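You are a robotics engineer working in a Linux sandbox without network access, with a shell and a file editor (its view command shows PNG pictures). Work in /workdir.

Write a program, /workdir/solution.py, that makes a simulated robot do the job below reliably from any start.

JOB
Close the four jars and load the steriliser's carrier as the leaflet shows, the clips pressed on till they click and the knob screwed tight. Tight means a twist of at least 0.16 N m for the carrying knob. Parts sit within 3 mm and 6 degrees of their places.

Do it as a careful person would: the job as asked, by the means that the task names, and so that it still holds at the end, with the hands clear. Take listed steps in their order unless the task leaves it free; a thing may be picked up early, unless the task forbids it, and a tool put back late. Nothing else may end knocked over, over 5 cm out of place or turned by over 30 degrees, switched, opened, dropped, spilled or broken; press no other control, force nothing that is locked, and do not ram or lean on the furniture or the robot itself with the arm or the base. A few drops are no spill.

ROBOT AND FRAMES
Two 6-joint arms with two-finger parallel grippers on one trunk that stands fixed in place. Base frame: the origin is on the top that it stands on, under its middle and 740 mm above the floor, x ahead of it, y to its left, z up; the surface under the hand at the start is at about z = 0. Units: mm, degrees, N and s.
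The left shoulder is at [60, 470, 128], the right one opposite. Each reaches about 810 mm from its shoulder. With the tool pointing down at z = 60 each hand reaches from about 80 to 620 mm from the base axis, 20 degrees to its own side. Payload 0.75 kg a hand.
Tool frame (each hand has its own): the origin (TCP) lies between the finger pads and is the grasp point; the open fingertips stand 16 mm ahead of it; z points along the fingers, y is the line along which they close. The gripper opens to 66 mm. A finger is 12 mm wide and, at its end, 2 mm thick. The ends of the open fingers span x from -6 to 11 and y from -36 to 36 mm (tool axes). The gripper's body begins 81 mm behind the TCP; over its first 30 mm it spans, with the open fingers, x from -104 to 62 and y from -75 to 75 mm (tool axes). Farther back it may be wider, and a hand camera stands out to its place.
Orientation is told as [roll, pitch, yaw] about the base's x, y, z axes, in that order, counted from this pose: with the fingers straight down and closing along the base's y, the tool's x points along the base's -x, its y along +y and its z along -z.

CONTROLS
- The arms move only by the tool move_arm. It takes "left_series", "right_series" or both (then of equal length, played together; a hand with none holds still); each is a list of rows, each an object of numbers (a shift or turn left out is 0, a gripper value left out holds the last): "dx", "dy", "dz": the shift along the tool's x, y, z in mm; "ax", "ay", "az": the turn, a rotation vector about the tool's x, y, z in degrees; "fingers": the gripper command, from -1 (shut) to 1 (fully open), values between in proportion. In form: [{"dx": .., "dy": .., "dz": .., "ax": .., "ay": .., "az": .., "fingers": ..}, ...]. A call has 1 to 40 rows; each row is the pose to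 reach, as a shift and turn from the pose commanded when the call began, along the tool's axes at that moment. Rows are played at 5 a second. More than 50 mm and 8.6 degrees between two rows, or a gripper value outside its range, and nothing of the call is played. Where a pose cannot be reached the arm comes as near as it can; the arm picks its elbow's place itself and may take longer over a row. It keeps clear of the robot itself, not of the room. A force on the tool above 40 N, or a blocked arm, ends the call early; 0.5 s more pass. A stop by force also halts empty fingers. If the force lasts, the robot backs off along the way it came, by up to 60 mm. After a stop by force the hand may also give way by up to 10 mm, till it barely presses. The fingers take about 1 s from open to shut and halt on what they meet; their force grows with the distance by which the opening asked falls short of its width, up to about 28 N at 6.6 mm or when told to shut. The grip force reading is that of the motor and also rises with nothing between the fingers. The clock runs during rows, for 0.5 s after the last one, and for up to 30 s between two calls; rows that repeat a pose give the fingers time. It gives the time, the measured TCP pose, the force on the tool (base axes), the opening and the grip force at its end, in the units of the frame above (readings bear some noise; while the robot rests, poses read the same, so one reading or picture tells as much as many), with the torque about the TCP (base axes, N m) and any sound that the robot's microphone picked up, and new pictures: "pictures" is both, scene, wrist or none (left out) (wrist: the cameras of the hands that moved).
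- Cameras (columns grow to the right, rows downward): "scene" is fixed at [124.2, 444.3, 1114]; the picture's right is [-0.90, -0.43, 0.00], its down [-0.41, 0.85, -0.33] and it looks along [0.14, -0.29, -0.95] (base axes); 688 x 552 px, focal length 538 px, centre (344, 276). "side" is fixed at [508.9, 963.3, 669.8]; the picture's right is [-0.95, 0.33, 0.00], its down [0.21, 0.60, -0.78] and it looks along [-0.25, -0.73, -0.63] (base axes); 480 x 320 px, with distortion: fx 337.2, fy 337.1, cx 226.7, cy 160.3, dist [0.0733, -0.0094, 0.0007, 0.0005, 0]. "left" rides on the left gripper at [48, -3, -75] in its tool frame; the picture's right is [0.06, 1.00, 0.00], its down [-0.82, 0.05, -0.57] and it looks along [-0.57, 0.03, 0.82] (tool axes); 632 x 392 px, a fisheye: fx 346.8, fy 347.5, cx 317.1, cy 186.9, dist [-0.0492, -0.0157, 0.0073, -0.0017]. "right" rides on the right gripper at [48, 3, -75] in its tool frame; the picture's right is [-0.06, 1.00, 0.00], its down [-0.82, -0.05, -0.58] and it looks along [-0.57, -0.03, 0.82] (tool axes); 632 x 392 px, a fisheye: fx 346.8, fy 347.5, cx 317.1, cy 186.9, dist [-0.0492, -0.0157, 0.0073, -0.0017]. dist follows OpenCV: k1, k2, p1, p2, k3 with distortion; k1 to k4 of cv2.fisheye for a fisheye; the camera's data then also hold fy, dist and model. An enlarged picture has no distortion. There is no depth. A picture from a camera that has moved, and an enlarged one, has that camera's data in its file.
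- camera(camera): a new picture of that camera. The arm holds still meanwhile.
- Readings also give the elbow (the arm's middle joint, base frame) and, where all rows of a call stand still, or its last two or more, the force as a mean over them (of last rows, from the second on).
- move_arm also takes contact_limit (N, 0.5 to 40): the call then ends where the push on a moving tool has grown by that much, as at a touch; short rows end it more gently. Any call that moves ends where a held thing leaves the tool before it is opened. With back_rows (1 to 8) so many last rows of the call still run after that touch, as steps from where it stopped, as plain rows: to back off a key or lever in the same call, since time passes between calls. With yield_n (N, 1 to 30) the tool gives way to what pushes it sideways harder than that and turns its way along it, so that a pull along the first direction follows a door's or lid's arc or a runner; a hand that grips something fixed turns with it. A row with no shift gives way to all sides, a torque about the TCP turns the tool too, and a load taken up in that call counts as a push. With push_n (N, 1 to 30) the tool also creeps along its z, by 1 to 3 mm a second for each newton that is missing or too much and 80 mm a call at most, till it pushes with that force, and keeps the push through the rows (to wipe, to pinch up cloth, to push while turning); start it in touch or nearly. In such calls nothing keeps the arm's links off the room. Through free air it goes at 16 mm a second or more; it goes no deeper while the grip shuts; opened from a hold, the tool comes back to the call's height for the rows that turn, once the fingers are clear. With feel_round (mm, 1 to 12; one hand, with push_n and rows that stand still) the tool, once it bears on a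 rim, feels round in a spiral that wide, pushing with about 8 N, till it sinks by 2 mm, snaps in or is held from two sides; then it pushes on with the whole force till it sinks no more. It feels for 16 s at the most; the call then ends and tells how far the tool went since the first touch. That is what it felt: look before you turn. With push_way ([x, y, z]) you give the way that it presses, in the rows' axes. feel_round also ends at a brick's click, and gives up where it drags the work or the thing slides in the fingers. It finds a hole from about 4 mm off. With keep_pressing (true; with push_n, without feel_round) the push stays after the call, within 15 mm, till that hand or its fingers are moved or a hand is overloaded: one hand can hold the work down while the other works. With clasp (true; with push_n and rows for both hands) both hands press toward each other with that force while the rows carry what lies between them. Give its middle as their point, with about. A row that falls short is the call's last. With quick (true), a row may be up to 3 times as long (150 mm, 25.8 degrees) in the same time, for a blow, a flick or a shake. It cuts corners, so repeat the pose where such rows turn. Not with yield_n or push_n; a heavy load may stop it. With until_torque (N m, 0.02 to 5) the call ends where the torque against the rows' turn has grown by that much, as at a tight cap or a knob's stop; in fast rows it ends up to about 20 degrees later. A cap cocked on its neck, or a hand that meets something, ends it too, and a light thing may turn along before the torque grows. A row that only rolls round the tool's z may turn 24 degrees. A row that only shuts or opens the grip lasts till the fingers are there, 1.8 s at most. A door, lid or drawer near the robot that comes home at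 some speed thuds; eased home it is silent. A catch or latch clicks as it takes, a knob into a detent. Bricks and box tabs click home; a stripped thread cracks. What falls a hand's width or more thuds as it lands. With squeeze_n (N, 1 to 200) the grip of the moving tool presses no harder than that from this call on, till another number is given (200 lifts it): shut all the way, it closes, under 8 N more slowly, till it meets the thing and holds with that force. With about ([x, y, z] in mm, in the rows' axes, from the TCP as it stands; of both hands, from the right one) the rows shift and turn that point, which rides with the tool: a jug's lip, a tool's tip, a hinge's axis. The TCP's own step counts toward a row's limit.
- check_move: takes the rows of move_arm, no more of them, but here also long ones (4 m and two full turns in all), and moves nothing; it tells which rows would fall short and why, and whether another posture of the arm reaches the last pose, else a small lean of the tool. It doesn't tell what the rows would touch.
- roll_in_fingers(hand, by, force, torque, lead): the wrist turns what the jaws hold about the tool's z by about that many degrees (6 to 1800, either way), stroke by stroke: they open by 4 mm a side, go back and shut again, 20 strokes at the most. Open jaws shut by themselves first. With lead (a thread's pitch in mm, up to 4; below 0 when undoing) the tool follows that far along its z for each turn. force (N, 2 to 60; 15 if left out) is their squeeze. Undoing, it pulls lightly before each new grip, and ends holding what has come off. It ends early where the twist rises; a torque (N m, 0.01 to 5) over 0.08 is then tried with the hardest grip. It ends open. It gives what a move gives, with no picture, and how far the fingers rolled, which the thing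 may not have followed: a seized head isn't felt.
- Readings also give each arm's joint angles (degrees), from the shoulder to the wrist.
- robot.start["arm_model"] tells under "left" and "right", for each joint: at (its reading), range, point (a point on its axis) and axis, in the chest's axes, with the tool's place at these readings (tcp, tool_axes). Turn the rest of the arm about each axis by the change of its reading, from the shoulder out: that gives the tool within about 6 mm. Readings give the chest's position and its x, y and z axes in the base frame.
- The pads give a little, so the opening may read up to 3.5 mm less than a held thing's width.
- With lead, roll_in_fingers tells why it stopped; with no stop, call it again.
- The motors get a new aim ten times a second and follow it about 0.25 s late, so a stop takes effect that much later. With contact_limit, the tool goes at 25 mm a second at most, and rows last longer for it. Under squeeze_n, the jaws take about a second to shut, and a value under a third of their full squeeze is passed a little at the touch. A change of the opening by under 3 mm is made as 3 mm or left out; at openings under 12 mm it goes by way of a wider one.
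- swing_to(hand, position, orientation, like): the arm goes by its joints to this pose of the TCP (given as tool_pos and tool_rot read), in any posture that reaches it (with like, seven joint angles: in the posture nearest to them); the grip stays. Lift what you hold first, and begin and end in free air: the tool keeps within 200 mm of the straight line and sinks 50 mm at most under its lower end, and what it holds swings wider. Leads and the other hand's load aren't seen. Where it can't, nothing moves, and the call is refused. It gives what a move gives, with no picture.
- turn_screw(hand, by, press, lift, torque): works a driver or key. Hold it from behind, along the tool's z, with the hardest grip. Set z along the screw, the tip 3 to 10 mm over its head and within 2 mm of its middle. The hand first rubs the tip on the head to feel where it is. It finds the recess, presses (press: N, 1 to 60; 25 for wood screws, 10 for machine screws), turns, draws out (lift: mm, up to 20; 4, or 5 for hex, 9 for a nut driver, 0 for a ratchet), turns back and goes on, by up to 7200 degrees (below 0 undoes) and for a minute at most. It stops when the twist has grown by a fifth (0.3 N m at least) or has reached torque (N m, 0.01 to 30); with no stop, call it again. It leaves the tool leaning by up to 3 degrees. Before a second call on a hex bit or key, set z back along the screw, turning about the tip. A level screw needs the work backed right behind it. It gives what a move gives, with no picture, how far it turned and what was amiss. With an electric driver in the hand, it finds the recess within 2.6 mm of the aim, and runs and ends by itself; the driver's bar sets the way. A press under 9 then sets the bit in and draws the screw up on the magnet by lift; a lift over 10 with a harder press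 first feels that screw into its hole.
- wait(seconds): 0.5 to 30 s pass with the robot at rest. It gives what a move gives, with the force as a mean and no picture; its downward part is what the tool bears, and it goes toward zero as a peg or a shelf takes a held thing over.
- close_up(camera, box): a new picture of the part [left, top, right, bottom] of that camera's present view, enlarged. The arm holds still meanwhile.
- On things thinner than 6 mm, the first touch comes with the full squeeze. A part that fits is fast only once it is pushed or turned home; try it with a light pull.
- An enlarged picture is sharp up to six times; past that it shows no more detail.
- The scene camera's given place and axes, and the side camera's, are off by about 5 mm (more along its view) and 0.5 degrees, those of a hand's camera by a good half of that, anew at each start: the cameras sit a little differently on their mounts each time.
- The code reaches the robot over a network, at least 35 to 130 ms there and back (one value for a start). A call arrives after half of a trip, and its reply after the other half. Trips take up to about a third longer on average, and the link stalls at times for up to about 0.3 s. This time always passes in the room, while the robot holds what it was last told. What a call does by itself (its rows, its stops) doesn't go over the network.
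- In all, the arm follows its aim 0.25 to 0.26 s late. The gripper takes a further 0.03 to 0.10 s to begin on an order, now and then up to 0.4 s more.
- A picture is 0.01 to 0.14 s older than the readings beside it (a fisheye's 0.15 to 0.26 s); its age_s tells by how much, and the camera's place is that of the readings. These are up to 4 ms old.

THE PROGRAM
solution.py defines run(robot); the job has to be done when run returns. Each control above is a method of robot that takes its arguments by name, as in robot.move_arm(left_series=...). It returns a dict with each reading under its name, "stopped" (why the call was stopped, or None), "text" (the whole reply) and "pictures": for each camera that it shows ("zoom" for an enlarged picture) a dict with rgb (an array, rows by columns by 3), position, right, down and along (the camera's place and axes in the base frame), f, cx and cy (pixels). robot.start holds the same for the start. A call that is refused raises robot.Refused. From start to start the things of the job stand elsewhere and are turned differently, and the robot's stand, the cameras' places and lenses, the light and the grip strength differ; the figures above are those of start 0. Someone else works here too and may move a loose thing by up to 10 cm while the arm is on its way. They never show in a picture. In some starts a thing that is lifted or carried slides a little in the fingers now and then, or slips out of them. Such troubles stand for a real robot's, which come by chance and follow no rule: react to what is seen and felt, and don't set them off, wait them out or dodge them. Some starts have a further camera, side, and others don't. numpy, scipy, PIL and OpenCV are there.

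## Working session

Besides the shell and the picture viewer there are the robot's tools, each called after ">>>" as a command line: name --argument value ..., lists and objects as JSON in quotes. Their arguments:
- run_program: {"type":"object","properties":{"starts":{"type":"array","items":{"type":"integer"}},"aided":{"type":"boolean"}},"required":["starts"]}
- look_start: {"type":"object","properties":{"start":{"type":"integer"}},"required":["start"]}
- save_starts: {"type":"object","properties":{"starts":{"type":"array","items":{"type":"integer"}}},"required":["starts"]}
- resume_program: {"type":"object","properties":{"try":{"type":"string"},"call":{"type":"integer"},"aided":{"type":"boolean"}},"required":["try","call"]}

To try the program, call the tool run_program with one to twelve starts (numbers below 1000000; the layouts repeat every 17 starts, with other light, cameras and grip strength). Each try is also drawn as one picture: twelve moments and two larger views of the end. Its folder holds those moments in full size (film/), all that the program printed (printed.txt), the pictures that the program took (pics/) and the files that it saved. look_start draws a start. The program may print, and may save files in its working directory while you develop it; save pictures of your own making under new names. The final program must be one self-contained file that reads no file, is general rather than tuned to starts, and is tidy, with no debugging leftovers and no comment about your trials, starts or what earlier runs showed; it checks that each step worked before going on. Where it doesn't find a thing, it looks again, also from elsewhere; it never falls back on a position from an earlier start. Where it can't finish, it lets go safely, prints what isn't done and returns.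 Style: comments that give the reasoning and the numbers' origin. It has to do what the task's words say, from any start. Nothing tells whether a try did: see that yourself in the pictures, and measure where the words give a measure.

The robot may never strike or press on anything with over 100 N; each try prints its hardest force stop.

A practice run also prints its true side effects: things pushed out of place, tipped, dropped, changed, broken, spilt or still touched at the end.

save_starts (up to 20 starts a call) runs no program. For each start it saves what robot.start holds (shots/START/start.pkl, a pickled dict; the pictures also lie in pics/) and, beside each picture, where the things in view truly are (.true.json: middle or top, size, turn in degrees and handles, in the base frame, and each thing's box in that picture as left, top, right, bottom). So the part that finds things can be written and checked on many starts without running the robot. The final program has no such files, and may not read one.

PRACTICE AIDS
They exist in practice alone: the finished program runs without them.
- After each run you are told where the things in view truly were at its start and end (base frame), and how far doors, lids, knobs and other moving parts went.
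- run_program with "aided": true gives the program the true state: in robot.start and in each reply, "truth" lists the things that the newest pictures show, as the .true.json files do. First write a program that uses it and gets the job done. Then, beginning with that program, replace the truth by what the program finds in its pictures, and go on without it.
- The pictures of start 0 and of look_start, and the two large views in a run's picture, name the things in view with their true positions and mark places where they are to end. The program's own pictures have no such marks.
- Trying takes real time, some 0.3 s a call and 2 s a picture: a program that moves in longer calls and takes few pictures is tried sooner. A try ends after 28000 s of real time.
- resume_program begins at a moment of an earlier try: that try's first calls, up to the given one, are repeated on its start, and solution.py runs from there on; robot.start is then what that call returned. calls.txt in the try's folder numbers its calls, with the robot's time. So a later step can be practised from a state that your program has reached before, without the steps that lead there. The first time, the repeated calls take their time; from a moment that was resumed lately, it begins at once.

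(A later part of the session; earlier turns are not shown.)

View /tmp/m.png

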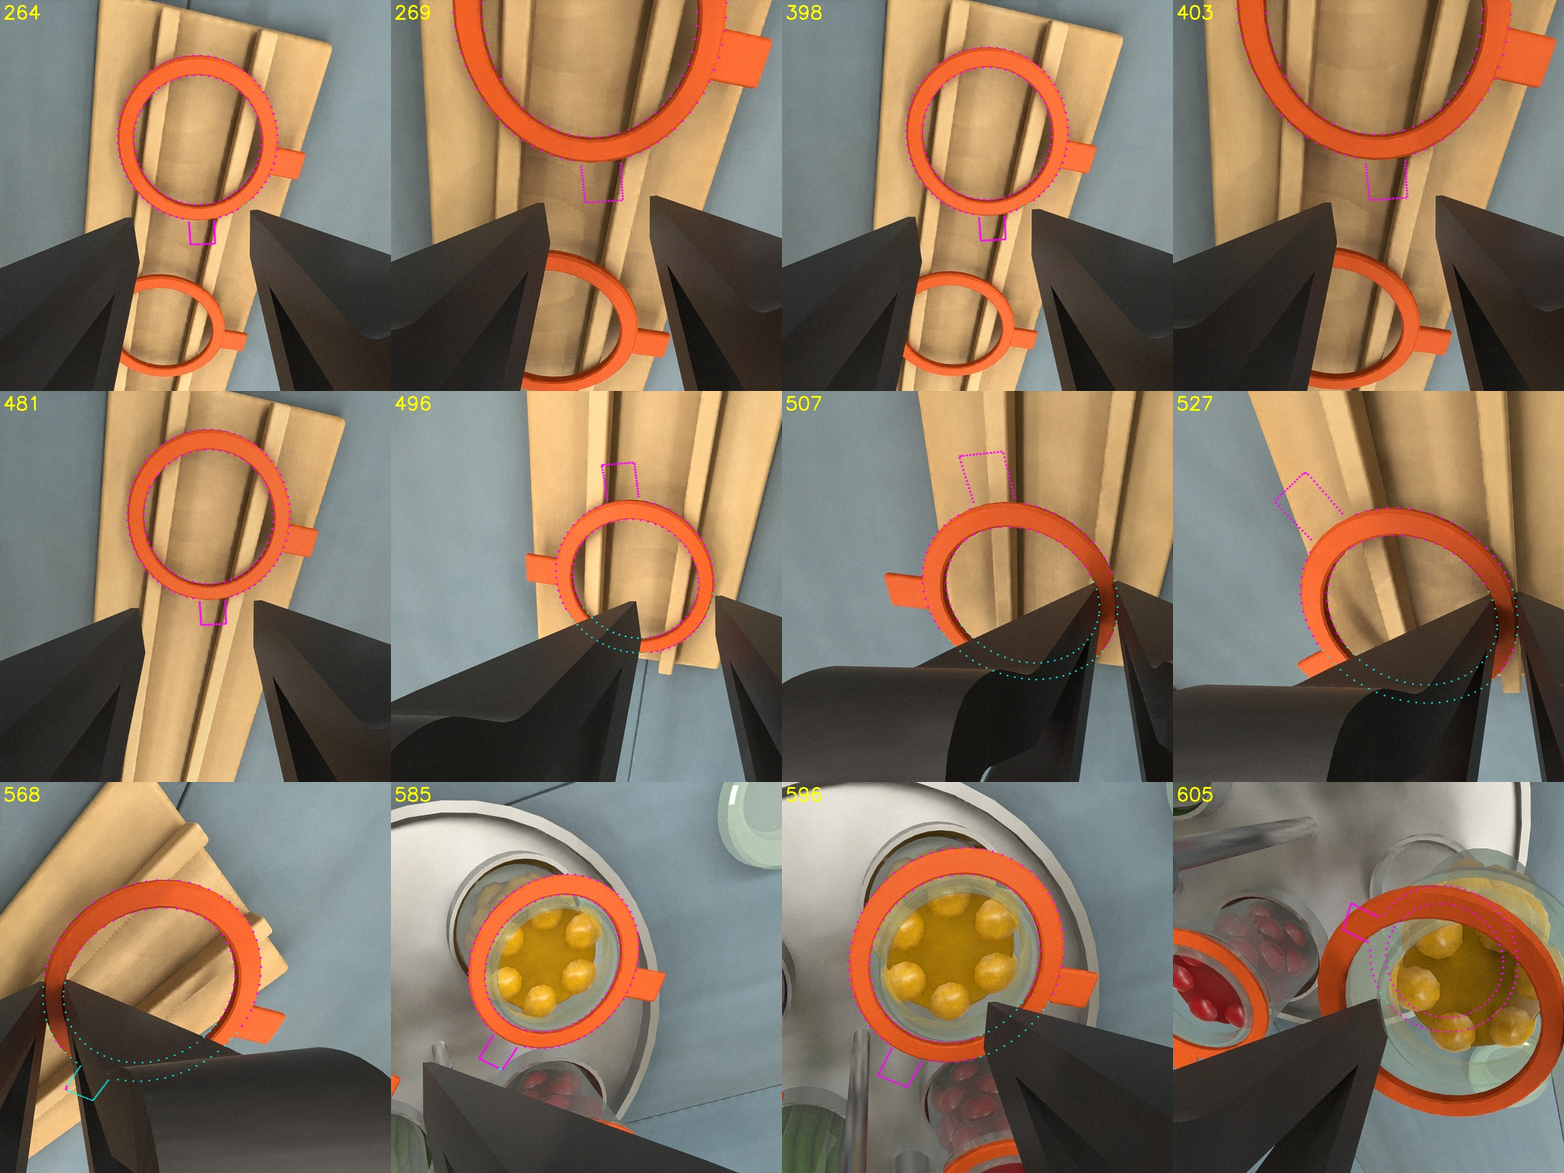

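```bash
cd /workdir && cat src/e_edges.py src/f_shapes.py
```

```text
# ---------------------------------------------------------------------------------------------
# Finding a shape's pose by its edges
# ---------------------------------------------------------------------------------------------
# A shape is a table of samples along its edges. A row holds the point, the edge's direction, the
# normals of the two faces that meet there, and how much the sample counts when none, one or both
# of these faces look at the camera.
POINT, ALONG, FACE_A, FACE_B, COUNTS = (slice(i, i + 3) for i in range(0, 15, 3))
SHARP, SOFT, OUTLINE, HOLLOW, GLASS, UNSEEN = (
    (0, 1, 1), (0, 1, 0.4), (0, 1, 0), (0, 0, 0.5), (0.4, 1, 0.7), (0, 0, 0))


def edge(start, end, face_a, face_b, counts, step=2.5):
    start, end = np.array(start, float), np.array(end, float)
    parts = max(1, round(length(end - start) / step))
    return np.array([[*(start + (end - start) * (i + 0.5) / parts), *unit(end - start), *face_a, *face_b, *counts]
                     for i in range(parts)])


def moved(pose, edges):
    """The samples carried by a pose, or a copy of them for each pose of a stack."""
    vectors = edges[:, :12].reshape(-1, 3) @ np.swapaxes(pose[..., :3, :3], -1, -2)
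    vectors[..., ::4, :] += pose[..., None, :3, 3]
    vectors = vectors.reshape(-1, 12)
    return np.hstack([vectors, np.tile(edges[:, COUNTS], (len(vectors) // len(edges), 1))])


def lathe(*profile, step=2.5):
    """A round body; its profile of (radius, height, counts) runs up the outside and down the inside."""
    corners = np.array([[radius, 0, height] for radius, height, _ in profile], float)
    faces = unit(np.cross([0, 1, 0], np.diff(corners, axis=0)))
    edges = []
    for corner, (_, _, counts), below, above in zip(corners[1:], profile[1:], faces, faces[1:]):
        if any(counts):
            angles = np.linspace(0, 360, max(16, round(2 * np.pi * corner[0] / step)), endpoint=False)
            edges.append(moved(turn("z", angles), np.array([[*corner, 0, 1, 0, *below, *above, *counts]])))
    # A smooth side has an edge only where it turns away from the camera.
    for start, end, face, (_, _, counts) in zip(corners, corners[1:], faces, profile[1:]):
        if face[0] > 0.7 and length(end - start) > 3 and any(counts):
            halves = apply(turn("z", [-5, 5]), [face])[:, 0]
            edges.append(moved(turn("z", np.arange(0, 360, 10)), edge(start, end, *halves, OUTLINE, step)))
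    return np.vstack(edges)


def prism(corners, low, high, counts=SHARP, step=2.5):
    """A polygon, given anticlockwise, drawn out from one height to another."""
    corners = np.array(corners, float)
    ahead = np.roll(corners, -1, 0)
    faces = unit(np.cross(np.pad(ahead - corners, [(0, 0), (0, 1)]), [0, 0, 1]))
    edges = []
    for a, b, face, before in zip(corners, ahead, faces, np.roll(faces, 1, 0)):
        edges += [edge([*a, z], [*b, z], face, [0, 0, up], counts, step) for z, up in ((low, -1), (high, 1))]
        bend = np.cross(before, face)[2]
        edges.append(edge([*a, low], [*a, high], before, face,
                          counts if bend > 0.5 else OUTLINE if bend > 0 else HOLLOW if bend < -0.5 else UNSEEN, step))
    return np.vstack(edges)


def cuboid(left, right, front, back, low, high, counts=SHARP, step=2.5):
    return prism([(left, front), (right, front), (right, back), (left, back)], low, high, counts, step)


def unobstructed(points, eye, pillars):
    """Which points the eye sees past these upright cylinders (x, y, radius, top)."""
    free = np.ones(len(points), bool)
    sight = eye - points
    for x, y, radius, top in pillars:
        offset = [x, y] - points[:, :2]
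        below_top = np.clip((top - points[:, 2]) / np.maximum(sight[:, 2], 1e-6), 0, 1)
        nearest = np.clip(np.sum(offset * sight[:, :2], 1) / (length(sight[:, :2]) ** 2 + 1e-6), 0, below_top)
        free &= (below_top == 0) | (length(offset - nearest[:, None] * sight[:, :2]) > radius)
    return free


class Shape:
    """The edges of a thing. With a tone, a measure of its colour, only rises of that tone count."""

    def __init__(self, *edges, tone=None):
        self.edges = np.vstack(edges)
        self.tone = tone

    def outline(self, view, pose, pillars=()):
        """The samples that face the camera, how much each counts, and which of them nothing hides."""
        sight = apply(inverse(pose), [view.eye]) - self.edges[:, POINT]
        facing = sum(np.sum(sight * self.edges[:, face], 1) > 0 for face in (FACE_A, FACE_B))
        counts = np.choose(facing, self.edges[:, COUNTS].T)
        edges, counts = self.edges[counts > 0], counts[counts > 0]
        points = apply(pose, edges[:, POINT])
        return edges, counts, view.shows(view.pixels(points)) & unobstructed(points, view.eye, pillars)

    def image(self, view):
        return view.layer(self.tone, lambda: cv2.GaussianBlur(
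            view.colours if self.tone is None else self.tone(view.colours).astype(np.float32), (0, 0), 0.6))


def project(view, poses, edges):
    """Each sample's pixel, and the direction in the picture that leads out across its edge."""
    pixels, ahead, outward = (view.pixels(apply(poses, edges[:, POINT] + 0.1 * way))
                              for way in (0, edges[:, ALONG], edges[:, FACE_A] + edges[:, FACE_B]))
    across = unit(ahead - pixels)[..., ::-1] * [1, -1]
    return pixels, across * np.copysign(1, np.sum(across * (outward - pixels), -1))[..., None]


def nearest_edges(image, pixels, across, width):
    """How far across each sample the likeliest edge lies (pixels), and how steep it is."""
    steps = np.arange(-round(5 * width) - 3, round(5 * width) + 4) / 2
    aside = np.array([-1.5, 0, 1.5])[:, None, None, None] * (across[:, None, ::-1] * [1, -1])
    places = (pixels[:, None] + steps[:, None] * across[:, None] + aside).astype(np.float32)
    strips = [cv2.remap(image, strip, None, cv2.INTER_CUBIC, borderMode=cv2.BORDER_REPLICATE) for strip in places]
    profile = sum(strips) / 3
    slope, lengthwise = profile[:, :-2] - profile[:, 2:], (strips[2] - strips[0])[:, 1:-1] / 3
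    slope, lengthwise = ((length(slope), length(lengthwise)) if image.ndim == 3
                         else (np.maximum(slope, 0), np.abs(lengthwise)))
    slope = np.sqrt(np.maximum(slope ** 2 - (2 * lengthwise) ** 2, 0))     # drops edges over 27 degrees askew
    before, here, after = slope[:, :-2], slope[:, 1:-1], slope[:, 2:]
    peaks = np.sqrt(here) * ((here > before) & (here >= after)) * np.exp(-0.5 * (steps[2:-2] / width) ** 2)
    best = np.arange(len(pixels)), peaks.argmax(1)
    between_steps = 0.25 * (before - after)[best] / np.minimum((before + after - 2 * here)[best], -1e-6)
    return steps[2:-2][best[1]] + np.clip(between_steps, -0.25, 0.25), here[best] * (peaks[best] > 0)


class Fit:
    """The pose, close to a first guess, at which a shape's edges lie on those in the views.

    doubt holds the guess's six standard deviations, or, in columns, the ways in which it may be
    wrong. score is the share of the samples in sight that lie on an edge; seen is the share of all
    samples that are in sight; weight is the inverse covariance that the pictures alone give;
    change is how far the edges lie from those of the guess, in pixels.
    """

    FAINT, CLEAR = 1.2, 6.0     # steepness (grey levels per pixel) of picture noise and of a sure edge
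    SCATTER = 0.1               # pixels; what is left of the errors when all samples are averaged

    def __init__(self, shape, views, guess, doubt, start=None, widths=(3, 2, 1.4, 1, 1), pillars=()):
        modes = np.diag(doubt) if np.ndim(doubt) == 1 else doubt
        self.pose = guess if start is None else start
        amounts = np.linalg.lstsq(modes, gap(self.pose, guess), rcond=None)[0]
        for width in widths:
            slopes, misses, steep, counts, total = map(np.concatenate, zip(
                *(self.compare(shape, view, width, pillars) for view in views)))
            sure = np.clip((steep - self.FAINT) / (self.CLEAR - self.FAINT), 0, 1) ** 0.5
            step = np.zeros(len(amounts))
            for _ in range(4):
                left = misses - slopes @ modes @ step
                weights = counts * sure / (1 + (2 * left / width) ** 2) / (total.mean() * (width * self.SCATTER) ** 2)
                self.weight = slopes.T * weights @ slopes
                step = np.linalg.solve(modes.T @ self.weight @ modes + np.eye(len(step)),
                                       modes.T @ (slopes.T @ (weights * misses)) - amounts)
            amounts += step
            self.pose = nudge(guess, modes @ amounts)
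        self.score = np.sum(counts * sure * np.exp(-0.5 * (left / widths[-1]) ** 2)) / max(counts.sum(), 1e-6)
        self.seen = counts.sum() / total.sum()
        self.change = np.sqrt(np.sum(weights * (slopes @ modes @ amounts) ** 2) / max(weights.sum(), 1e-9))

    def compare(self, shape, view, width, pillars):
        edges, counts, free = shape.outline(view, self.pose, pillars)
        pixels, across = project(view, self.pose, edges)
        nudged = view.pixels(apply(nudge(self.pose, 0.01 * np.eye(6)), edges[:, POINT]))
        slopes = np.sum((nudged - pixels) * across, -1).T / 0.01
        misses, steep = nearest_edges(shape.image(view), np.clip(pixels, -9, 9999), across, width)
        return slopes, misses, steep, counts * free, [counts.sum()]


def edge_field(image, hidden, blur):
    """At each pixel, the edges nearby as a vector; colour edges have no sign, so their angle is doubled."""
    image = cv2.GaussianBlur(image, (0, 0), max(0.5, blur / 3))
    right, down = (cv2.Sobel(image, cv2.CV_32F, *order, scale=max(1, blur / 2) / 8) for order in ((1, 0), (0, 1)))
    if image.ndim == 3:
        dot = functools.partial(np.einsum, "ijk,ijk->ij")
        field = np.dstack([dot(right, right) - dot(down, down), 2 * dot(right, down)])
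        field /= length(field)[..., None] + (0.6 * Fit.CLEAR) ** 2
    else:
        field = -np.dstack([right, down])
        field /= length(field)[..., None] + Fit.CLEAR
    return cv2.GaussianBlur(field * ~hidden[..., None], (0, 0), blur)


def scan(shape, view, guesses, shifts, step, keep, pillars):
    """Try each guess at each shift, which lie step mm apart, and give the best few poses."""
    blur = max(1.0, round(1.1 * step * view.scale(guesses[0])) / 2)
    image, origins = shape.image(view), np.array(guesses)[:, :3, 3]
    reach = length(shape.edges[:, POINT]).max() + length(shifts).max() + 4 * step
    bounds = view.pixels(grid(*np.linspace(origins.min(0) - reach, origins.max(0) + reach, 3).T))
    low, high = np.clip(bounds.min(0), 0, view.size - 8).astype(int), np.clip(bounds.max(0), 0, view.size).astype(int) + 8
    window = np.s_[low[1]:high[1], low[0]:high[0]]
    field = edge_field(image[window], view.hidden[window], blur)
    scores = []
    for guess in guesses:
        edges, counts, _ = shape.outline(view, guess)
        few = np.random.default_rng(0).permutation(len(edges))[:220]
        points = apply(guess, edges[few, POINT])
        counts = counts[few] * unobstructed(points, view.eye, pillars) / counts[few].sum()
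        right, down = project(view, guess, edges[few])[1].T
        expected = [right * right - down * down, 2 * right * down] if image.ndim == 3 else [right, down]
        places = (view.pixels(points + shifts[:, None]) - low).astype(np.float32)
        found = cv2.remap(field, places, None, cv2.INTER_LINEAR)
        scores.append(found.reshape(len(shifts), -1) @ (np.transpose(expected) * counts[:, None]).ravel())
    poses = (shift(*shifts.T) @ np.array(guesses)[:, None]).reshape(-1, 4, 4)
    order = np.argsort(-np.ravel(scores))[:400]
    marks = apply(poses[order], shape.edges[::len(shape.edges) // 12, POINT])
    best = []
    for i in range(len(order)):
        if len(best) < keep and all(length(marks[i] - marks[j]).max() > 2.1 * step for j in best):
            best.append(i)
    return poses[order[best]]


def locate(shape, view, guesses, doubt, spread, step, plane=np.eye(3), keep=3, pillars=(), centred=False):
    """The best fit within spread mm of the guesses, along the first two columns of plane.

    The doubt is counted from the first guess if centred, else from each pose that the scan finds.
    """
    span = np.arange(-round(spread / step), round(spread / step) + 1) * step
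    scale = view.scale(guesses[0])
    last = max(1.0, 0.3 * scale)    # the shapes are true to about 0.3 mm
    widths = [*np.geomspace(max(0.8 * step * scale, 2 * last), last, 5), last]
    fits = [Fit(shape, [view], guesses[0] if centred else start, doubt, start, widths, pillars)
            for start in scan(shape, view, guesses, grid(span, span, [0]) @ plane.T, step, keep, pillars)]
    return max(fits, key=lambda fit: fit.score)


def about(point, pose, doubt):
    """The ways in which a pose may be wrong, if it turns about this point and not its origin."""
    return gap(shift(*point) @ to_pose(0.01 * np.diag(doubt)) @ shift(*-np.asarray(point)) @ pose, pose).T / 0.01


# ---------------------------------------------------------------------------------------------
# The things, as measured in close-ups from many sides
# ---------------------------------------------------------------------------------------------

def darkness(colours):
    return -np.minimum(colours.mean(-1), 110)


def finger_shape(opening):
    """The three edges of each finger that the hand camera sees against the background."""
    (left, *_, tip_left), (_, right, _, tip_right), (inner, *_, tip_inner), (_, outer, _, tip_outer) = (
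        finger_outline(opening, [-40, -20, 0, 16]))
    lines = [([tip_right - 1, tip_inner, 16], [tip_left + 1, tip_inner, 16], [0, -1, 1]),
             ([tip_left, tip_inner, 16], [left, inner, -40], [-1, -1, 0]),
             ([tip_right, tip_outer, 16], [right, outer, -20], [1, 1, 0])]
    return Shape(*(edge(*(np.multiply(v, [1, side, 1]) for v in (start, end, out, out)), (1, 1, 1), step=1.5)
                   for start, end, out in lines for side in (1, -1)), tone=darkness)


# The carrier's frame has the thermometer's tube on its y axis. Its tray stands on feet, 6 mm high.
RING_RADIUS, RING_TOP, TUBE_Y, TUBE_TOP = 66.05, 26.0, 88.05, 62.1
FLOOR, SEAT_LEVEL, WASHER_TOP, STUD_TOP = 9.0, 12.0, 135.0, 147.0
CARRIER_SHAPE = Shape(
    lathe((0, 6, UNSEEN), (107, 6, (0, 0.3, 0)), (107, 22, SHARP), (102.9, 22, SHARP), (102.9, FLOOR, UNSEEN), step=6),
    moved(turn("z", [45, 135, 225, 315]) @ shift(RING_RADIUS),
          lathe((29.8, FLOOR, UNSEEN), (29.8, RING_TOP, SHARP), (27.9, RING_TOP, SHARP), (27.9, FLOOR, HOLLOW),
                (0, FLOOR, UNSEEN), step=4)),
    moved(shift(0, TUBE_Y), lathe((11.2, RING_TOP, UNSEEN), (11.2, TUBE_TOP, SHARP), (9.65, TUBE_TOP, SHARP),
                                  (9.65, FLOOR, UNSEEN), step=2)),
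    lathe((3.95, 46, UNSEEN), (3.95, 121, OUTLINE), (3.95, 122, UNSEEN), step=5),
    lathe((0, 132, UNSEEN), (9, 132, OUTLINE), (9, 134.4, SOFT), (3.9, WASHER_TOP, UNSEEN), (3.9, 146, OUTLINE),
          (3, STUD_TOP, SOFT), (0, STUD_TOP, UNSEEN), step=1.5))


def orangeness(colours):
    """High on a seal, and about nothing on wood, steel and glass."""
    return colours @ np.float32([1.0, -1.6, 0.6])


def greenness(colours):
    """Clear glass hardly differs in brightness from what lies behind it, but it tints it green."""
    tint = cv2.GaussianBlur(colours @ np.float32([-0.3, 1, -0.7]) / (colours[..., 1] + 10), (0, 0), 0.8)
    return np.clip(1200 * (tint - np.median(tint[::4, ::4])), -70, 150)


def brightness(colours):
    return colours[..., 0]


def warmth(colours):
    return colours @ np.float32([1.5, 0.0, -1.5])


# Round things have their origin in the middle of their underside.
JAR_SHAPE = Shape(lathe(
    (0, 0, UNSEEN), (24, 0, (0, 0.6, 0)), (25.7, 2.5, (0, 0.6, 0)), (25.7, 68, (0, 0.1, 0)), (28.6, 72, OUTLINE),
    (28.6, 77, OUTLINE), (0, 77, UNSEEN)), tone=greenness)
# From close above, the thin wall hardly shows and the fruit's edges mislead; the flange is plain.
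FLANGE_SHAPE = Shape(lathe((0, 72, UNSEEN), (28.6, 72, OUTLINE), (28.6, 77, OUTLINE), (0, 77, UNSEEN), step=1.5),
                     tone=greenness)
LID_SHAPE = Shape(lathe(
    (0, 0, UNSEEN), (15.5, 0, (0.4, 0.4, 0.4)), (18.2, 6.9, (0.3, 0.3, 0.3)), (28.5, 6.9, (0.2, 1, 0.2)),
    (28.5, 15.4, (0, 1, 0.2)), (27, 17, (0, 1, 0.3)), (0, 17, UNSEEN)))
KNOB_SHAPE = Shape(lathe(
    (0, 0, UNSEEN), (11, 0, (0, 0.6, 0)), (11, 19.3, UNSEEN), (18, 19.3, (0, 0.5, 0)), (18, 29, OUTLINE),
    (17.4, 31.5, OUTLINE), (15.6, 33, OUTLINE), (0, 33, UNSEEN), step=1.5), tone=darkness)
# The scale and the cap; the steel foot shows only when it is out of the stand and the tube.
THERMOMETER_SHAPE = Shape(
    lathe((0, 55.8, UNSEEN), (7.25, 55.8, OUTLINE), (7.25, 160, OUTLINE), (7.25, 161, UNSEEN)),
    lathe((0, 170.8, UNSEEN), (8.5, 170.8, OUTLINE), (8.5, 183.3, OUTLINE), (7.9, 184, OUTLINE), (0, 184, UNSEEN),
          step=1.5))
BARE_THERMOMETER_SHAPE = Shape(THERMOMETER_SHAPE.edges,
                               lathe((0, 0, UNSEEN), (7, 0, OUTLINE), (7, 52, OUTLINE), (7, 53, UNSEEN)))


def seal_shape():
    """The ring, with its tab along x."""
    ring = lathe((23.1, 0.4, UNSEEN), (28.6, 0.4, OUTLINE), (28.6, 2.8, OUTLINE), (23.1, 2.8, OUTLINE),
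                 (23.1, 0.4, OUTLINE), (28.6, 0.4, UNSEEN))
    tab = cuboid(26, 39.3, -5, 5, 1, 2.4, OUTLINE, step=0.8)
    return Shape(ring[(ring[:, 0] < 25) | (np.abs(ring[:, 1]) > 6)], tab[tab[:, 0] > 29.5], tone=orangeness)


def clip_shape():
    """The bar along x with its origin under the middle, the legs below and the block on top."""
    leg = [(29.8, 0), (29.8, -17), (32.8, -23.4), (34, -23.4), (32.4, 1.6)]
    band = prism(leg + [(-x, z) for x, z in leg[::-1]], -7, 7, SOFT, step=2)
    top = cuboid(-13.1, 13.1, -6.8, 6.8, 1.6, 10.4, SOFT, step=1.5)
    return Shape(moved(turn("x", 90), band), top[top[:, 2] > 2])


def stand_shape():
    body = cuboid(-28, 28, -28, 28, 5, 45, SOFT)
    return Shape(cuboid(-39.8, 39.8, -39.8, 39.8, 1, 5, OUTLINE), body[body[:, 2] > 5.1],
                 lathe((12, 45, UNSEEN), (8, 45, SOFT), (8, 30, UNSEEN)))


RACK_SHAPE = Shape(cuboid(-40, 40, -166, 166, 0, 5, OUTLINE, step=5), tone=warmth)
# An A3 sheet that leans back by 30 degrees; its origin is the middle of its lower edge.
LEAFLET_SHAPE = Shape(moved(turn("y", 30), cuboid(0, 1, -210, 210, 0, 301, OUTLINE, step=8)), tone=brightness)
```

```bash
cd /workdir && cat src/g_find.py src/b_camera.py
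```

```text
# ---------------------------------------------------------------------------------------------
# Finding things anywhere on the table
# ---------------------------------------------------------------------------------------------
# Colour proposes places, and the fit of the edges decides. Colours are first balanced so that the
# table has this one, which takes out each camera's cast and brightness.
TABLE_COLOUR = np.array([122.0, 138.0, 144.0])
PLAN_STEP = 2.0
PLAN_X, PLAN_Y = np.arange(-60, 860, PLAN_STEP), np.arange(-780, 780, PLAN_STEP)


def close_to(values, wanted, width):
    return np.exp(-0.5 * ((values - wanted) / width) ** 2)


def has_hue(wanted, width, vivid=0.42):
    """The hue counts in full from the saturation vivid on."""
    def cue(colours):
        hue, saturation, _ = cv2.split(cv2.cvtColor(colours, cv2.COLOR_RGB2HSV))
        return close_to(wrap(hue - wanted), 0, width) * np.clip(1.4 * saturation / vivid - 0.4, 0, 1)
    return cue


def has_tint(red, blue, width):
    """For pale things: red and blue are given as parts of green."""
    def cue(colours):
        r, g, b = cv2.split(colours + 4)
        return close_to(r / g, red, width) * close_to(b / g, blue, width)
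    return cue


def is_bright(colours):
    return np.clip((brightness(colours) - 148) / 25, 0, 1)


def is_dark(colours):
    return np.clip((100 - colours.mean(-1)) / 35, 0, 1)


def is_rough(colours):
    """Bare steel mirrors the table's colour, and shows only by its glints and shadows."""
    smooth = cv2.medianBlur(colours.clip(0, 255).astype(np.uint8), 21)
    return np.clip(length(colours - smooth) / 30 - 0.3, 0, 1)


class Rest:
    """A way to lie: the pose over the middle of the thing's patch of colour, that patch's height,
    and the turns about the upright that look different."""

    def __init__(self, pose, height, turns=np.arange(0, 360, 8)):
        self.pose, self.height, self.turns = pose, height, turns


class Kind:
    """What the things of one sort look like, and how they may lie.

    cue rates colours, and patch is the ring (inner and outer radius) that it fills. The rests in
    fallen, and fallen_cue, are only for a thing that may have slipped from the fingers. A thing
    counts as seen when its cue and its edges reach the first two numbers in enough. The third is
    for the edges in a close look, where chance fits do worse, but mirroring steel and glass too.
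    """

    def __init__(self, name, count, shape, cue, patch, enough, rests, fallen=(), fallen_cue=None, spread=12, step=2):
        self.name, self.count, self.shape, self.cue, self.patch = name, count, shape, cue, patch
        self.enough, self.rests, self.fallen, self.fallen_cue = enough, rests, fallen, fallen_cue or cue
        self.spread, self.step = spread, step
        self.points = np.vstack([[0, 0, 0], shape.edges[:, POINT]])


def upright(height, turns=(0,)):
    return Rest(np.eye(4), height, turns)


def overturned(angle, middle, height):
    """The pose of a thing that is tipped over, with this point of its axis at this height."""
    return shift(0, 0, height) @ turn("y", angle) @ shift(0, 0, -middle)


# The flange is wider than the body, so a jar on its side lifts its mouth by 2 degrees.
JAR_ON_SIDE = Rest(overturned(87.8, 40, 27.2), 45)
LID_ON_EDGE = Rest(overturned(90, 11, 28.5), 12)
KNOB_ON_SIDE = Rest(overturned(90, 22, 18), 28)
CLIP_ON_SIDE = Rest(shift(0, 0, 7) @ turn("x", 90) @ shift(0, 0, 6), 7)
CLIP_ON_LEGS = Rest(shift(0, 0, 23.4), 7, np.arange(0, 180, 8))
WOOD = has_hue(33, 12)

LEAFLET = Kind("leaflet", 1, LEAFLET_SHAPE, is_bright, (0, 210), (0.1, 0.4),
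               [Rest(shift(-70), 60, np.arange(-15, 16, 3))], spread=112, step=8)
CARRIER = Kind("carrier", 1, CARRIER_SHAPE, has_tint(1.02, 0.98, 0.05), (0, 105), (0.3, 0.5, 0.5),
               [upright(16, np.arange(0, 90, 3))])
STAND = Kind("stand", 1, stand_shape(), WOOD, (0, 40), (0.6, 0.6), [upright(25, np.arange(0, 90, 6))])
RACK = Kind("rack", 1, RACK_SHAPE, WOOD, (0, 170), (0.06, 0.5), [upright(6, np.arange(0, 180, 4))], spread=96, step=8)
SEAL = Kind("seal", 4, seal_shape(), has_hue(16, 9), (22, 29), (0.35, 0.6, 0.48), [Rest(shift(0, 0, 16), 20)],
            [Rest(np.eye(4), 3)])
# The fruit is vivid in the open mouth, and dull through the glass of a jar that has fallen over.
JARS = [Kind(name + " jar", 1, JAR_SHAPE, has_hue(hue, width), (0, 25), (0.25, 0.35, 0.35), [upright(45), JAR_ON_SIDE],
             [Rest(overturned(180, 81, 0), 45, [0])], has_hue(hue, width, dull))
        for name, hue, width, dull in (("cherry", 358, 14, 0.25), ("bean", 100, 22, 0.16),
                                       ("mirabelle", 47, 10, 0.4), ("damson", 282, 25, 0.1))]
LID = Kind("lid", 4, LID_SHAPE, has_tint(0.92, 0.95, 0.04), (0, 28), (0.25, 0.6, 0.6), [upright(12)],
           [Rest(overturned(180, 17, 0), 12, [0]), LID_ON_EDGE])
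KNOB = Kind("knob", 1, KNOB_SHAPE, is_dark, (0, 18), (0.6, 0.55, 0.55), [upright(28)],
            [Rest(overturned(180, 33, 0), 28, [0]), KNOB_ON_SIDE])
THERMOMETER = Kind("thermometer", 1, THERMOMETER_SHAPE, has_hue(4, 12), (0, 9), (0.4, 0.5, 0.56),
                   [Rest(shift(0, 0, 6), 185, [0])], [Rest(overturned(89.5, 177, 8.5), 10, np.arange(0, 360, 2))])
CLIP = Kind("clip", 4, clip_shape(), is_rough, (0, 34), (0.19, 0.57, 0.48), [CLIP_ON_SIDE, CLIP_ON_LEGS],
            [Rest(shift(0, 0, 10.4) @ turn("x", 180), 7, np.arange(0, 180, 8))])
# Big and plain things come first, since what they cover is left out when looking for the rest.
KINDS = [CARRIER, LEAFLET, STAND, SEAL, RACK, *JARS, LID, KNOB, THERMOMETER, CLIP]


class Thing:
    def __init__(self, kind, pose):
        self.kind, self.pose = kind, pose

    @property
    def points(self):
        return apply(self.pose, self.kind.points)

    @property
    def middle(self):
        return (self.points.min(0) + self.points.max(0)) / 2

    def near(self, other, distance):
        return length(self.middle - other.middle) < distance

    def shape_from(self, eye):
        if self.kind is THERMOMETER and (self.pose[2, 3] > 40 or lean(self.pose) > 45):
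            return BARE_THERMOMETER_SHAPE
        end_on = abs(unit(eye - self.middle) @ self.pose[:3, 2]) > 0.75
        return FLANGE_SHAPE if self.kind in JARS and end_on else self.kind.shape

    def blocks(self):
        yaw, top = bearing(self.pose[:3, 0]), self.points[:, 2].max()
        if self.kind is CARRIER:
            (x, y, _), tube = apply(self.pose, [[0, 0, 0], [0, TUBE_Y, 0]])
            return [block(x, y, RING_TOP, 107), block(x, y, WASHER_TOP, 9), block(x, y, STUD_TOP, 4),
                    block(*tube[:2], TUBE_TOP, 11.2)]
        if self.kind is LEAFLET:    # steps that cover its slope and its back leg
            return [block(*apply(self.pose, [[150 + front / 2, 0, 0]])[0, :2], (front + 15) * 1.73, 0,
                          (150 - front / 2, 212), yaw) for front in range(0, 150, 15)]
        if self.kind is SEAL and lean(self.pose) < 10:
            ring, tab = apply(self.pose, [[0, 0, 0], [34, 0, 0]])
            return [block(*ring[:2], top, 28.6), block(*tab[:2], top, 7)]
        if self.kind in (*JARS, LID, KNOB, THERMOMETER) and lean(self.pose) < 10:
            return [block(*self.middle[:2], top, np.ptp(self.points[:, 0]) / 2)]
        centre, size, angle = cv2.minAreaRect(self.points[:, :2].astype(np.float32))
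        return [block(*centre, 16 if self.kind is RACK else top, 0, np.divide(size, 2), angle)]


def plan_view(view, height):
    """The balanced colours on a level plane, seen from above, and where the picture shows them."""
    def make():
        pixels = view.pixels(grid(PLAN_X, PLAN_Y, [height])).reshape(len(PLAN_X), len(PLAN_Y), 2)
        soft = view.layer("soft", lambda: cv2.GaussianBlur(view.colours, (0, 0), 1.0))
        colours, shown = cv2.remap(soft, pixels.astype(np.float32), None, cv2.INTER_LINEAR), view.shows(pixels)
        middle = shown & (np.abs(PLAN_X - 330) < 280)[:, None] & (np.abs(PLAN_Y) < 580)
        bluer = colours[middle] if middle.any() else TABLE_COLOUR[None]
        bluer = bluer[bluer[:, 2] - bluer[:, 0] >= np.median(bluer[:, 2] - bluer[:, 0])]
        return (colours * TABLE_COLOUR / np.median(bluer, 0)).astype(np.float32), shown, pixels
    return view.layer(("plan", height), make)


def off_table(view):
    """For each place of the plan, how far it lies beyond the table's edge; below 0 on the table."""
    def make():
        colours, shown, _ = plan_view(view, 0)
        bare = shown & (has_tint(0.887, 1.042, 0.05)(colours) > 0.3) & (colours[..., 1] > 80)
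        wide = cv2.morphologyEx(bare.astype(np.uint8), cv2.MORPH_OPEN, np.ones((13, 13)))
        outline = np.zeros_like(wide)
        if wide.any():
            cv2.fillConvexPoly(outline, cv2.convexHull(cv2.findNonZero(wide)), 1)
        beyond = PLAN_STEP * (ndimage.distance_transform_edt(1 - outline) - ndimage.distance_transform_edt(outline))
        robot = np.min([beside(PLAN_X[:, None], PLAN_Y, part) for part in ROBOT_BLOCKS], 0)
        return np.where(robot > 5, beyond, np.inf)
    return view.layer("table", make)


def patches(kind, cue, view, cover, height):
    """The places where the kind's colour makes its patch at this height, and how clearly it does."""
    inner, outer = kind.patch
    colours, _, pixels = plan_view(view, height)
    span = np.arange(-(outer + 20) // PLAN_STEP, (outer + 20) // PLAN_STEP + 1) * PLAN_STEP
    radius = np.hypot(span[:, None], span)
    patch = (radius >= inner) & (radius <= outer)
    round_it = (radius < inner - 6) | (np.abs(radius - outer - 12) < 6)
    # A tall thing may lean out over the edge, while the floor's pattern would pass for low ones.
    free = cover.shows(pixels) & (off_table(view) < min(20, 3 * height - 30))
    rating = cv2.filter2D(cue(colours).astype(np.float32) * free, -1, patch / patch.sum() - round_it / round_it.sum()) * free
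    peaks = np.argwhere((rating == ndimage.maximum_filter(rating, outer)) & (rating > kind.enough[0]))
    return [(PLAN_X[i], PLAN_Y[j], rating[i, j]) for i, j in peaks[np.argsort(-rating[tuple(peaks.T)])][:3 * kind.count]]


def search(kind, view, others, fallen=False):
    """The things of this kind that the view may show beside the others, the surest first.

    Each comes with the margin by which its edges fit better than they have to.
    """
    rests, cue = ([*kind.rests, *kind.fallen], kind.fallen_cue) if fallen else (kind.rests, kind.cue)
    cover = view.at(view.pose)
    for other in others:
        if {kind, other.kind} not in ({SEAL, RACK}, {THERMOMETER, STAND}):
            cover.hide(other.points, 4 * view.scale(other.pose))
    found = []
    for height in {rest.height for rest in rests}:
        for x, y, clearness in patches(kind, cue, view, cover, height):
            fits = {rest: locate(kind.shape, cover, shift(x, y) @ turn("z", rest.turns) @ rest.pose,
                                 [3 * kind.step, 3 * kind.step, 6, 0.4, 0.4, 10], kind.spread, kind.step)
                    for rest in rests if rest.height == height}
            rest = max(fits, key=lambda rest: fits[rest].score + 0.08 * (rest is rests[0]))
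            # Its height is better known from how it rests than from its size in the picture.
            fit, sight = fits[rest], fits[rest].pose[:3, 3] - view.eye
            thing = Thing(kind, shift(*(sight * (rest.pose[2, 3] - fit.pose[2, 3]) / sight[2])) @ fit.pose)
            thing.cue, thing.score, thing.seen = clearness, fit.score, fit.seen  # DEV
            found.append((thing, fit.score - kind.enough[1] - (fit.seen < 0.45), fit.score + 0.3 * clearness))
    view.layers = {"table": off_table(view)}      # the others are large, and few are needed twice
    found.sort(key=lambda entry: (entry[1] < 0, -entry[2]))
    return [(thing, margin) for i, (thing, margin, _) in enumerate(found)
            if not any(thing.near(better, 25) for better, _, _ in found[:i])]


def ways_to_lie(thing, levels, tips):
    """The poses at this thing's place: in each of its rests, on each level, and leaning by the tips."""
    kind = thing.kind
    rested = np.vstack([turn("z", rest.turns) @ rest.pose for rest in (*kind.rests, *kind.fallen)])
    poses = np.vstack([rested, *(turn("z", around) @ turn("y", tip) @ turn("z", -around) @ rested
                                 for tip in tips for around in range(0, 360, 45))])
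    points = apply(poses, kind.points[::5])
    low, high = points.min(1), points.max(1)
    aside = thing.middle[:2] - (low + high)[:, :2] / 2
    return np.vstack([shift(*aside.T, level - low[:, 2]) @ poses for level in levels])


# ---------------------------------------------------------------------------------------------
# Cameras
# ---------------------------------------------------------------------------------------------

class View:
    """One picture with its lens and its pose (x right, y down, z along the view)."""

    def __init__(self, picture):
        self.rgb = np.ascontiguousarray(picture["rgb"])
        self.pose = shift(*picture["position"])
        axes = np.transpose([picture["right"], picture["down"], picture["along"]])
        self.pose[:3, :3] = Rotation.from_matrix(axes).as_matrix()
        self.focal = np.array([picture["f"], picture.get("fy", picture["f"])], float)
        self.centre = np.array([picture["cx"], picture["cy"]], float)
        self.fisheye = picture["dist"] if picture.get("model") == "fisheye" else None
        self.hidden = np.zeros(self.rgb.shape[:2], bool)    # pixels that show the robot itself
        self.layers = {}

    def layer(self, name, make):
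        """An image worked out from the picture, made only once."""
        if name not in self.layers:
            self.layers[name] = make()
        return self.layers[name]

    @property
    def colours(self):
        return self.layer("colours", lambda: self.rgb.astype(np.float32))

    @property
    def eye(self):
        return self.pose[:3, 3]

    @property
    def size(self):
        return np.array(self.rgb.shape[1::-1])

    def at(self, pose):
        """The same picture, taken to have been shot from another pose."""
        other = copy.copy(self)
        other.pose, other.layers = pose, dict(self.layers)
        return other

    def scale(self, pose):
        """Pixels per mm at this place."""
        return self.focal[0] / length(pose[:3, 3] - self.eye)

    def bend(self, angle):
        """The fisheye's radius, in focal lengths, for a ray at this angle (radians)."""
        return angle * np.polyval([*self.fisheye[::-1], 1.0], angle * angle)

    def pixels(self, points):
        local = (np.asarray(points, float) - self.eye) @ self.pose[:3, :3]
        if self.fisheye is None:
            flat = local[..., :2] / np.maximum(local[..., 2:], 1e-3)
        else:
            # The lens polynomial holds only a little beyond the picture's corners (1.15 rad).
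            angle = np.arctan2(length(local[..., :2]), local[..., 2])
            radius = np.where(angle < 1.3, self.bend(angle), angle)
            flat = unit(local[..., :2]) * radius[..., None]
        return flat * self.focal + self.centre

    def rays(self, pixels):
        flat = (np.asarray(pixels, float) - self.centre) / self.focal
        if self.fisheye is not None:
            radius = angle = length(flat)[..., None] + 1e-9
            for _ in range(8):
                angle = angle * radius / self.bend(angle)
            flat = unit(flat) * np.tan(angle)
        return unit(np.concatenate([flat, np.ones_like(flat[..., :1])], -1)) @ self.pose[:3, :3].T

    def on_level(self, pixels, height):
        """Where the rays of these pixels meet the level plane at this height."""
        rays = self.rays(pixels)
        return self.eye + rays * (height - self.eye[2]) / np.minimum(rays[..., 2:], -1e-3)

    def shows(self, pixels, border=3):
        """Which pixels lie in the picture and not on the robot."""
        inside = np.all((pixels >= border) & (pixels < self.size - 1 - border), -1)
        return inside & ~self.sample(self.hidden, pixels)

    def sample(self, image, pixels):
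        cells = np.clip(np.rint(pixels), 0, self.size - 1).astype(int)
        return image[cells[..., 1], cells[..., 0]]

    def hide(self, points, margin):
        """Mark the convex hull of these points, widened by margin pixels, as robot."""
        hull = cv2.convexHull(np.clip(self.pixels(points), -2e4, 2e4).astype(np.int32))
        mask = self.hidden.astype(np.uint8)
        cv2.fillConvexPoly(mask, hull, 1)
        cv2.polylines(mask, [hull], True, 1, max(1, int(2 * margin)))
        self.hidden = mask > 0

    def box_round(self, points, margin, aspect):
        """A close-up box of this width-to-height ratio that holds the points, as far as it can."""
        pixels = np.clip(self.pixels(points), 0, self.size)
        low, high = pixels.min(0) - margin, pixels.max(0) + margin
        # Enlarging more than six times shows no more detail.
        width = max(high[0] - low[0], (high[1] - low[1]) * aspect, self.size[0] / 6)
        span = np.minimum([width, width / aspect], self.size)
        low = np.clip((low + high - span) / 2, 0, self.size - span)
        return [int(v) for v in (*low, *(low + span))]
```

```bash
cd /workdir && for s in 232 238 241 242 244 237 239 243; do echo == $s; grep -nE -B3 'TROUBLE' runs/038_start$s/out.txt | awk -F'[][]' '$2<1000' | cut -c1-175 | head -40; done
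```

```text
== 232
309-[467] gripped 55.6 33.0 skew 0
310-[468]   lift [-0.35 -0.64 -0.12]
311-[470] in hand lid [-0.52 -0.53  8.37  0.24 -7.23  0.73] score 0.31 0.54 seen 0.57 open 0.0 slide [ 0.39 -0.68  6.8   0.44 -7.37  0.4 ] WIDE !
312:[470] TROUBLE the lid is not held as it should be ['  File "solution.py", line 2104, in raise_load', '    ~~~~~~~~~~^^^^^^^^^^', '    raise Trouble(f"the {self.thing.kind.
313:[471] TROUBLE the lid is not where it was ['  File "solution.py", line 2605, in recover', '    ~~~~~~~~~~~~~~~~~^^', '    raise Lost(load.thing)']
--
--
== 238
97-[96] measure clip moved [ 0.09 -0.05 -0.1   0.14 -0.03  0.04] score 0.81 seen 1.00
98-[97]   in 8 [0.84 0.05 1.15]
99-[98]   in 0 [1.94 0.2  6.08]
100:[100] TROUBLE the right hand has met something ['  File "solution.py", line 2112, in close_in', '    ~~~~~~~~~~~~~~^^^^^^^^^^^^^^^^^^^^^^^^^^^^^^^^^^^^', '    raise Troubl
--
115-[128] plan [('left', 0, 0, [337.0, 102.0])] 1.06
116-[137] measure mirabelle jar moved [11.34  8.15 -2.05 -0.23  0.11 -0.01] score 0.08 seen 1.00
117-[139] measure mirabelle jar moved [27.56 16.21 -1.36  0.09  0.23 -0.21] score 0.07 seen 1.00
118:[139] TROUBLE the mirabelle jar is not where it was ['  File "solution.py", line 2067, in look_at', '           ~~~~~~~~~~~~^^^^^^^^^^^^^^^^^^^^^^^^^^^^^', '    raise Lost
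--
197-[270] in hand damson jar [ 0.16 -0.03 -0.29  0.02  0.12 -0.1 ] score 0.83 0.83 seen 0.63 open 53.1 slide [-3.15 -0.14 -4.53 -0.05 -0.36 -0.43] 
198-[274] measure carrier moved [ 0.32 -0.04  0.01  0.   -0.01  0.01] score 0.78 seen 0.38
199-[277] in hand damson jar [ 0.    0.1  -0.   -0.04  0.02  0.02] score 0.44 0.46 seen 0.63 open 53.1 slide [-3.17 -0.1  -4.52 -0.1  -0.35 -0.41] 
200:[277] TROUBLE the damson jar is not held as it should be ['  File "solution.py", line 2167, in carry', '    ~~~~~~~~~~^^', '    raise Trouble(f"the {self.thing.kind.name} 
--
543-[899]    truth spring clip [330.0, 93.0, 99.0] -92.0 0 [82.0, 116.0]
544-[901] measure seal moved [ 0.51  1.12 -0.57  0.12  0.17  0.77] score 0.92 seen 0.33
545-[901] CLIP [-0.43  2.5   2.09] 0.1804090003838894 0.5578690994228291
546:[901] TROUBLE the clip sits askew ['  File "solution.py", line 2421, in mount', '    ~~~~~~~~~~~~~~~^^^^^^^^^^^^^^^^^^^^^^^^', '    raise Trouble("the clip sits askew")']
== 241
95-[95] plan [('left', 0, 0, [300.0, 33.0])] 1.07
96-[99] measure damson jar moved [ 4.23  8.47 -1.78 -0.17 -0.26 -0.01] score 0.13 seen 0.98
97-[101] measure damson jar moved [-18.21 -32.27   2.24  -0.13   0.32   0.  ] score 0.14 seen 0.75
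98:[101] TROUBLE the damson jar is not where it was ['  File "solution.py", line 2067, in look_at', '           ~~~~~~~~~~~~^^^^^^^^^^^^^^^^^^^^^^^^^^^^^', '    raise Lost(thi
== 242
99-[102] gripped 56.2 29.1 skew 0
100-[103]   lift [-0.68  0.24 -1.51]
101-[105] in hand mirabelle jar [-0.03 -0.48  0.08  0.52  0.67 -0.5 ] score 0.69 0.70 seen 0.75 open 56.2 slide [-0.67  0.3  -1.1   0.56  0.9  -0.7 ] 
102:[106] TROUBLE the left arm was stopped: stopped in row 6 (left hand): the held thing left the tool; the commanded pose is now the measured one ['  File "solution.py", line
103:[108] TROUBLE the mirabelle jar is not where it was ['  File "solution.py", line 2605, in recover', '    ~~~~~~~~~~~~~~~~~^^', '    raise Lost(load.thing)']
--
162-[212] plan [('left', 0, 0, [334.0, 143.0])] 1.07
163-[216] measure mirabelle jar moved [ 8.1  -2.93 -0.88  0.15  0.03 -0.05] score 0.07 seen 1.00
164-[218] measure mirabelle jar moved [22.39 -6.48 -3.04  0.18  0.17  0.04] score 0.08 seen 0.85
165:[218] TROUBLE the mirabelle jar is not where it was ['  File "solution.py", line 2067, in look_at', '           ~~~~~~~~~~~~^^^^^^^^^^^^^^^^^^^^^^^^^^^^^', '    raise Lost
--
528-[877] gripped 27.0 28.4 skew 0
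529-[878]   lift [ 0.4  -0.79  1.17]
530-[880] in hand clip [ 2.05  0.39  7.53 -0.66 12.87 -0.39] score 0.39 0.74 seen 0.48 open 27.0 slide [-0.44 -1.    6.37 -0.17 13.2  -0.04] WIDE !
531:[880] TROUBLE the clip hangs askew ['  File "solution.py", line 2104, in raise_load', '    ~~~~~~~~~~^^^^^^^^^^', '    raise Trouble(f"the {self.thing.kind.name} hangs ask
== 244
407-[648] gripped 10.8 32.8 skew 0
408-[649]   lift [-0.04  0.39 -0.23]
409-[651] in hand clip [-0.12 -1.11  0.18 -0.01 -0.12 -1.29] score 0.19 0.23 seen 0.76 open 10.8 slide [-0.25  5.06 -1.24 -0.19  0.44 -1.55] 
410:[651] TROUBLE the clip is not held as it should be ['  File "solution.py", line 2104, in raise_load', '    ~~~~~~~~~~^^^^^^^^^^', '    raise Trouble(f"the {self.thing.kind
--
== 237
== 239
== 243
```

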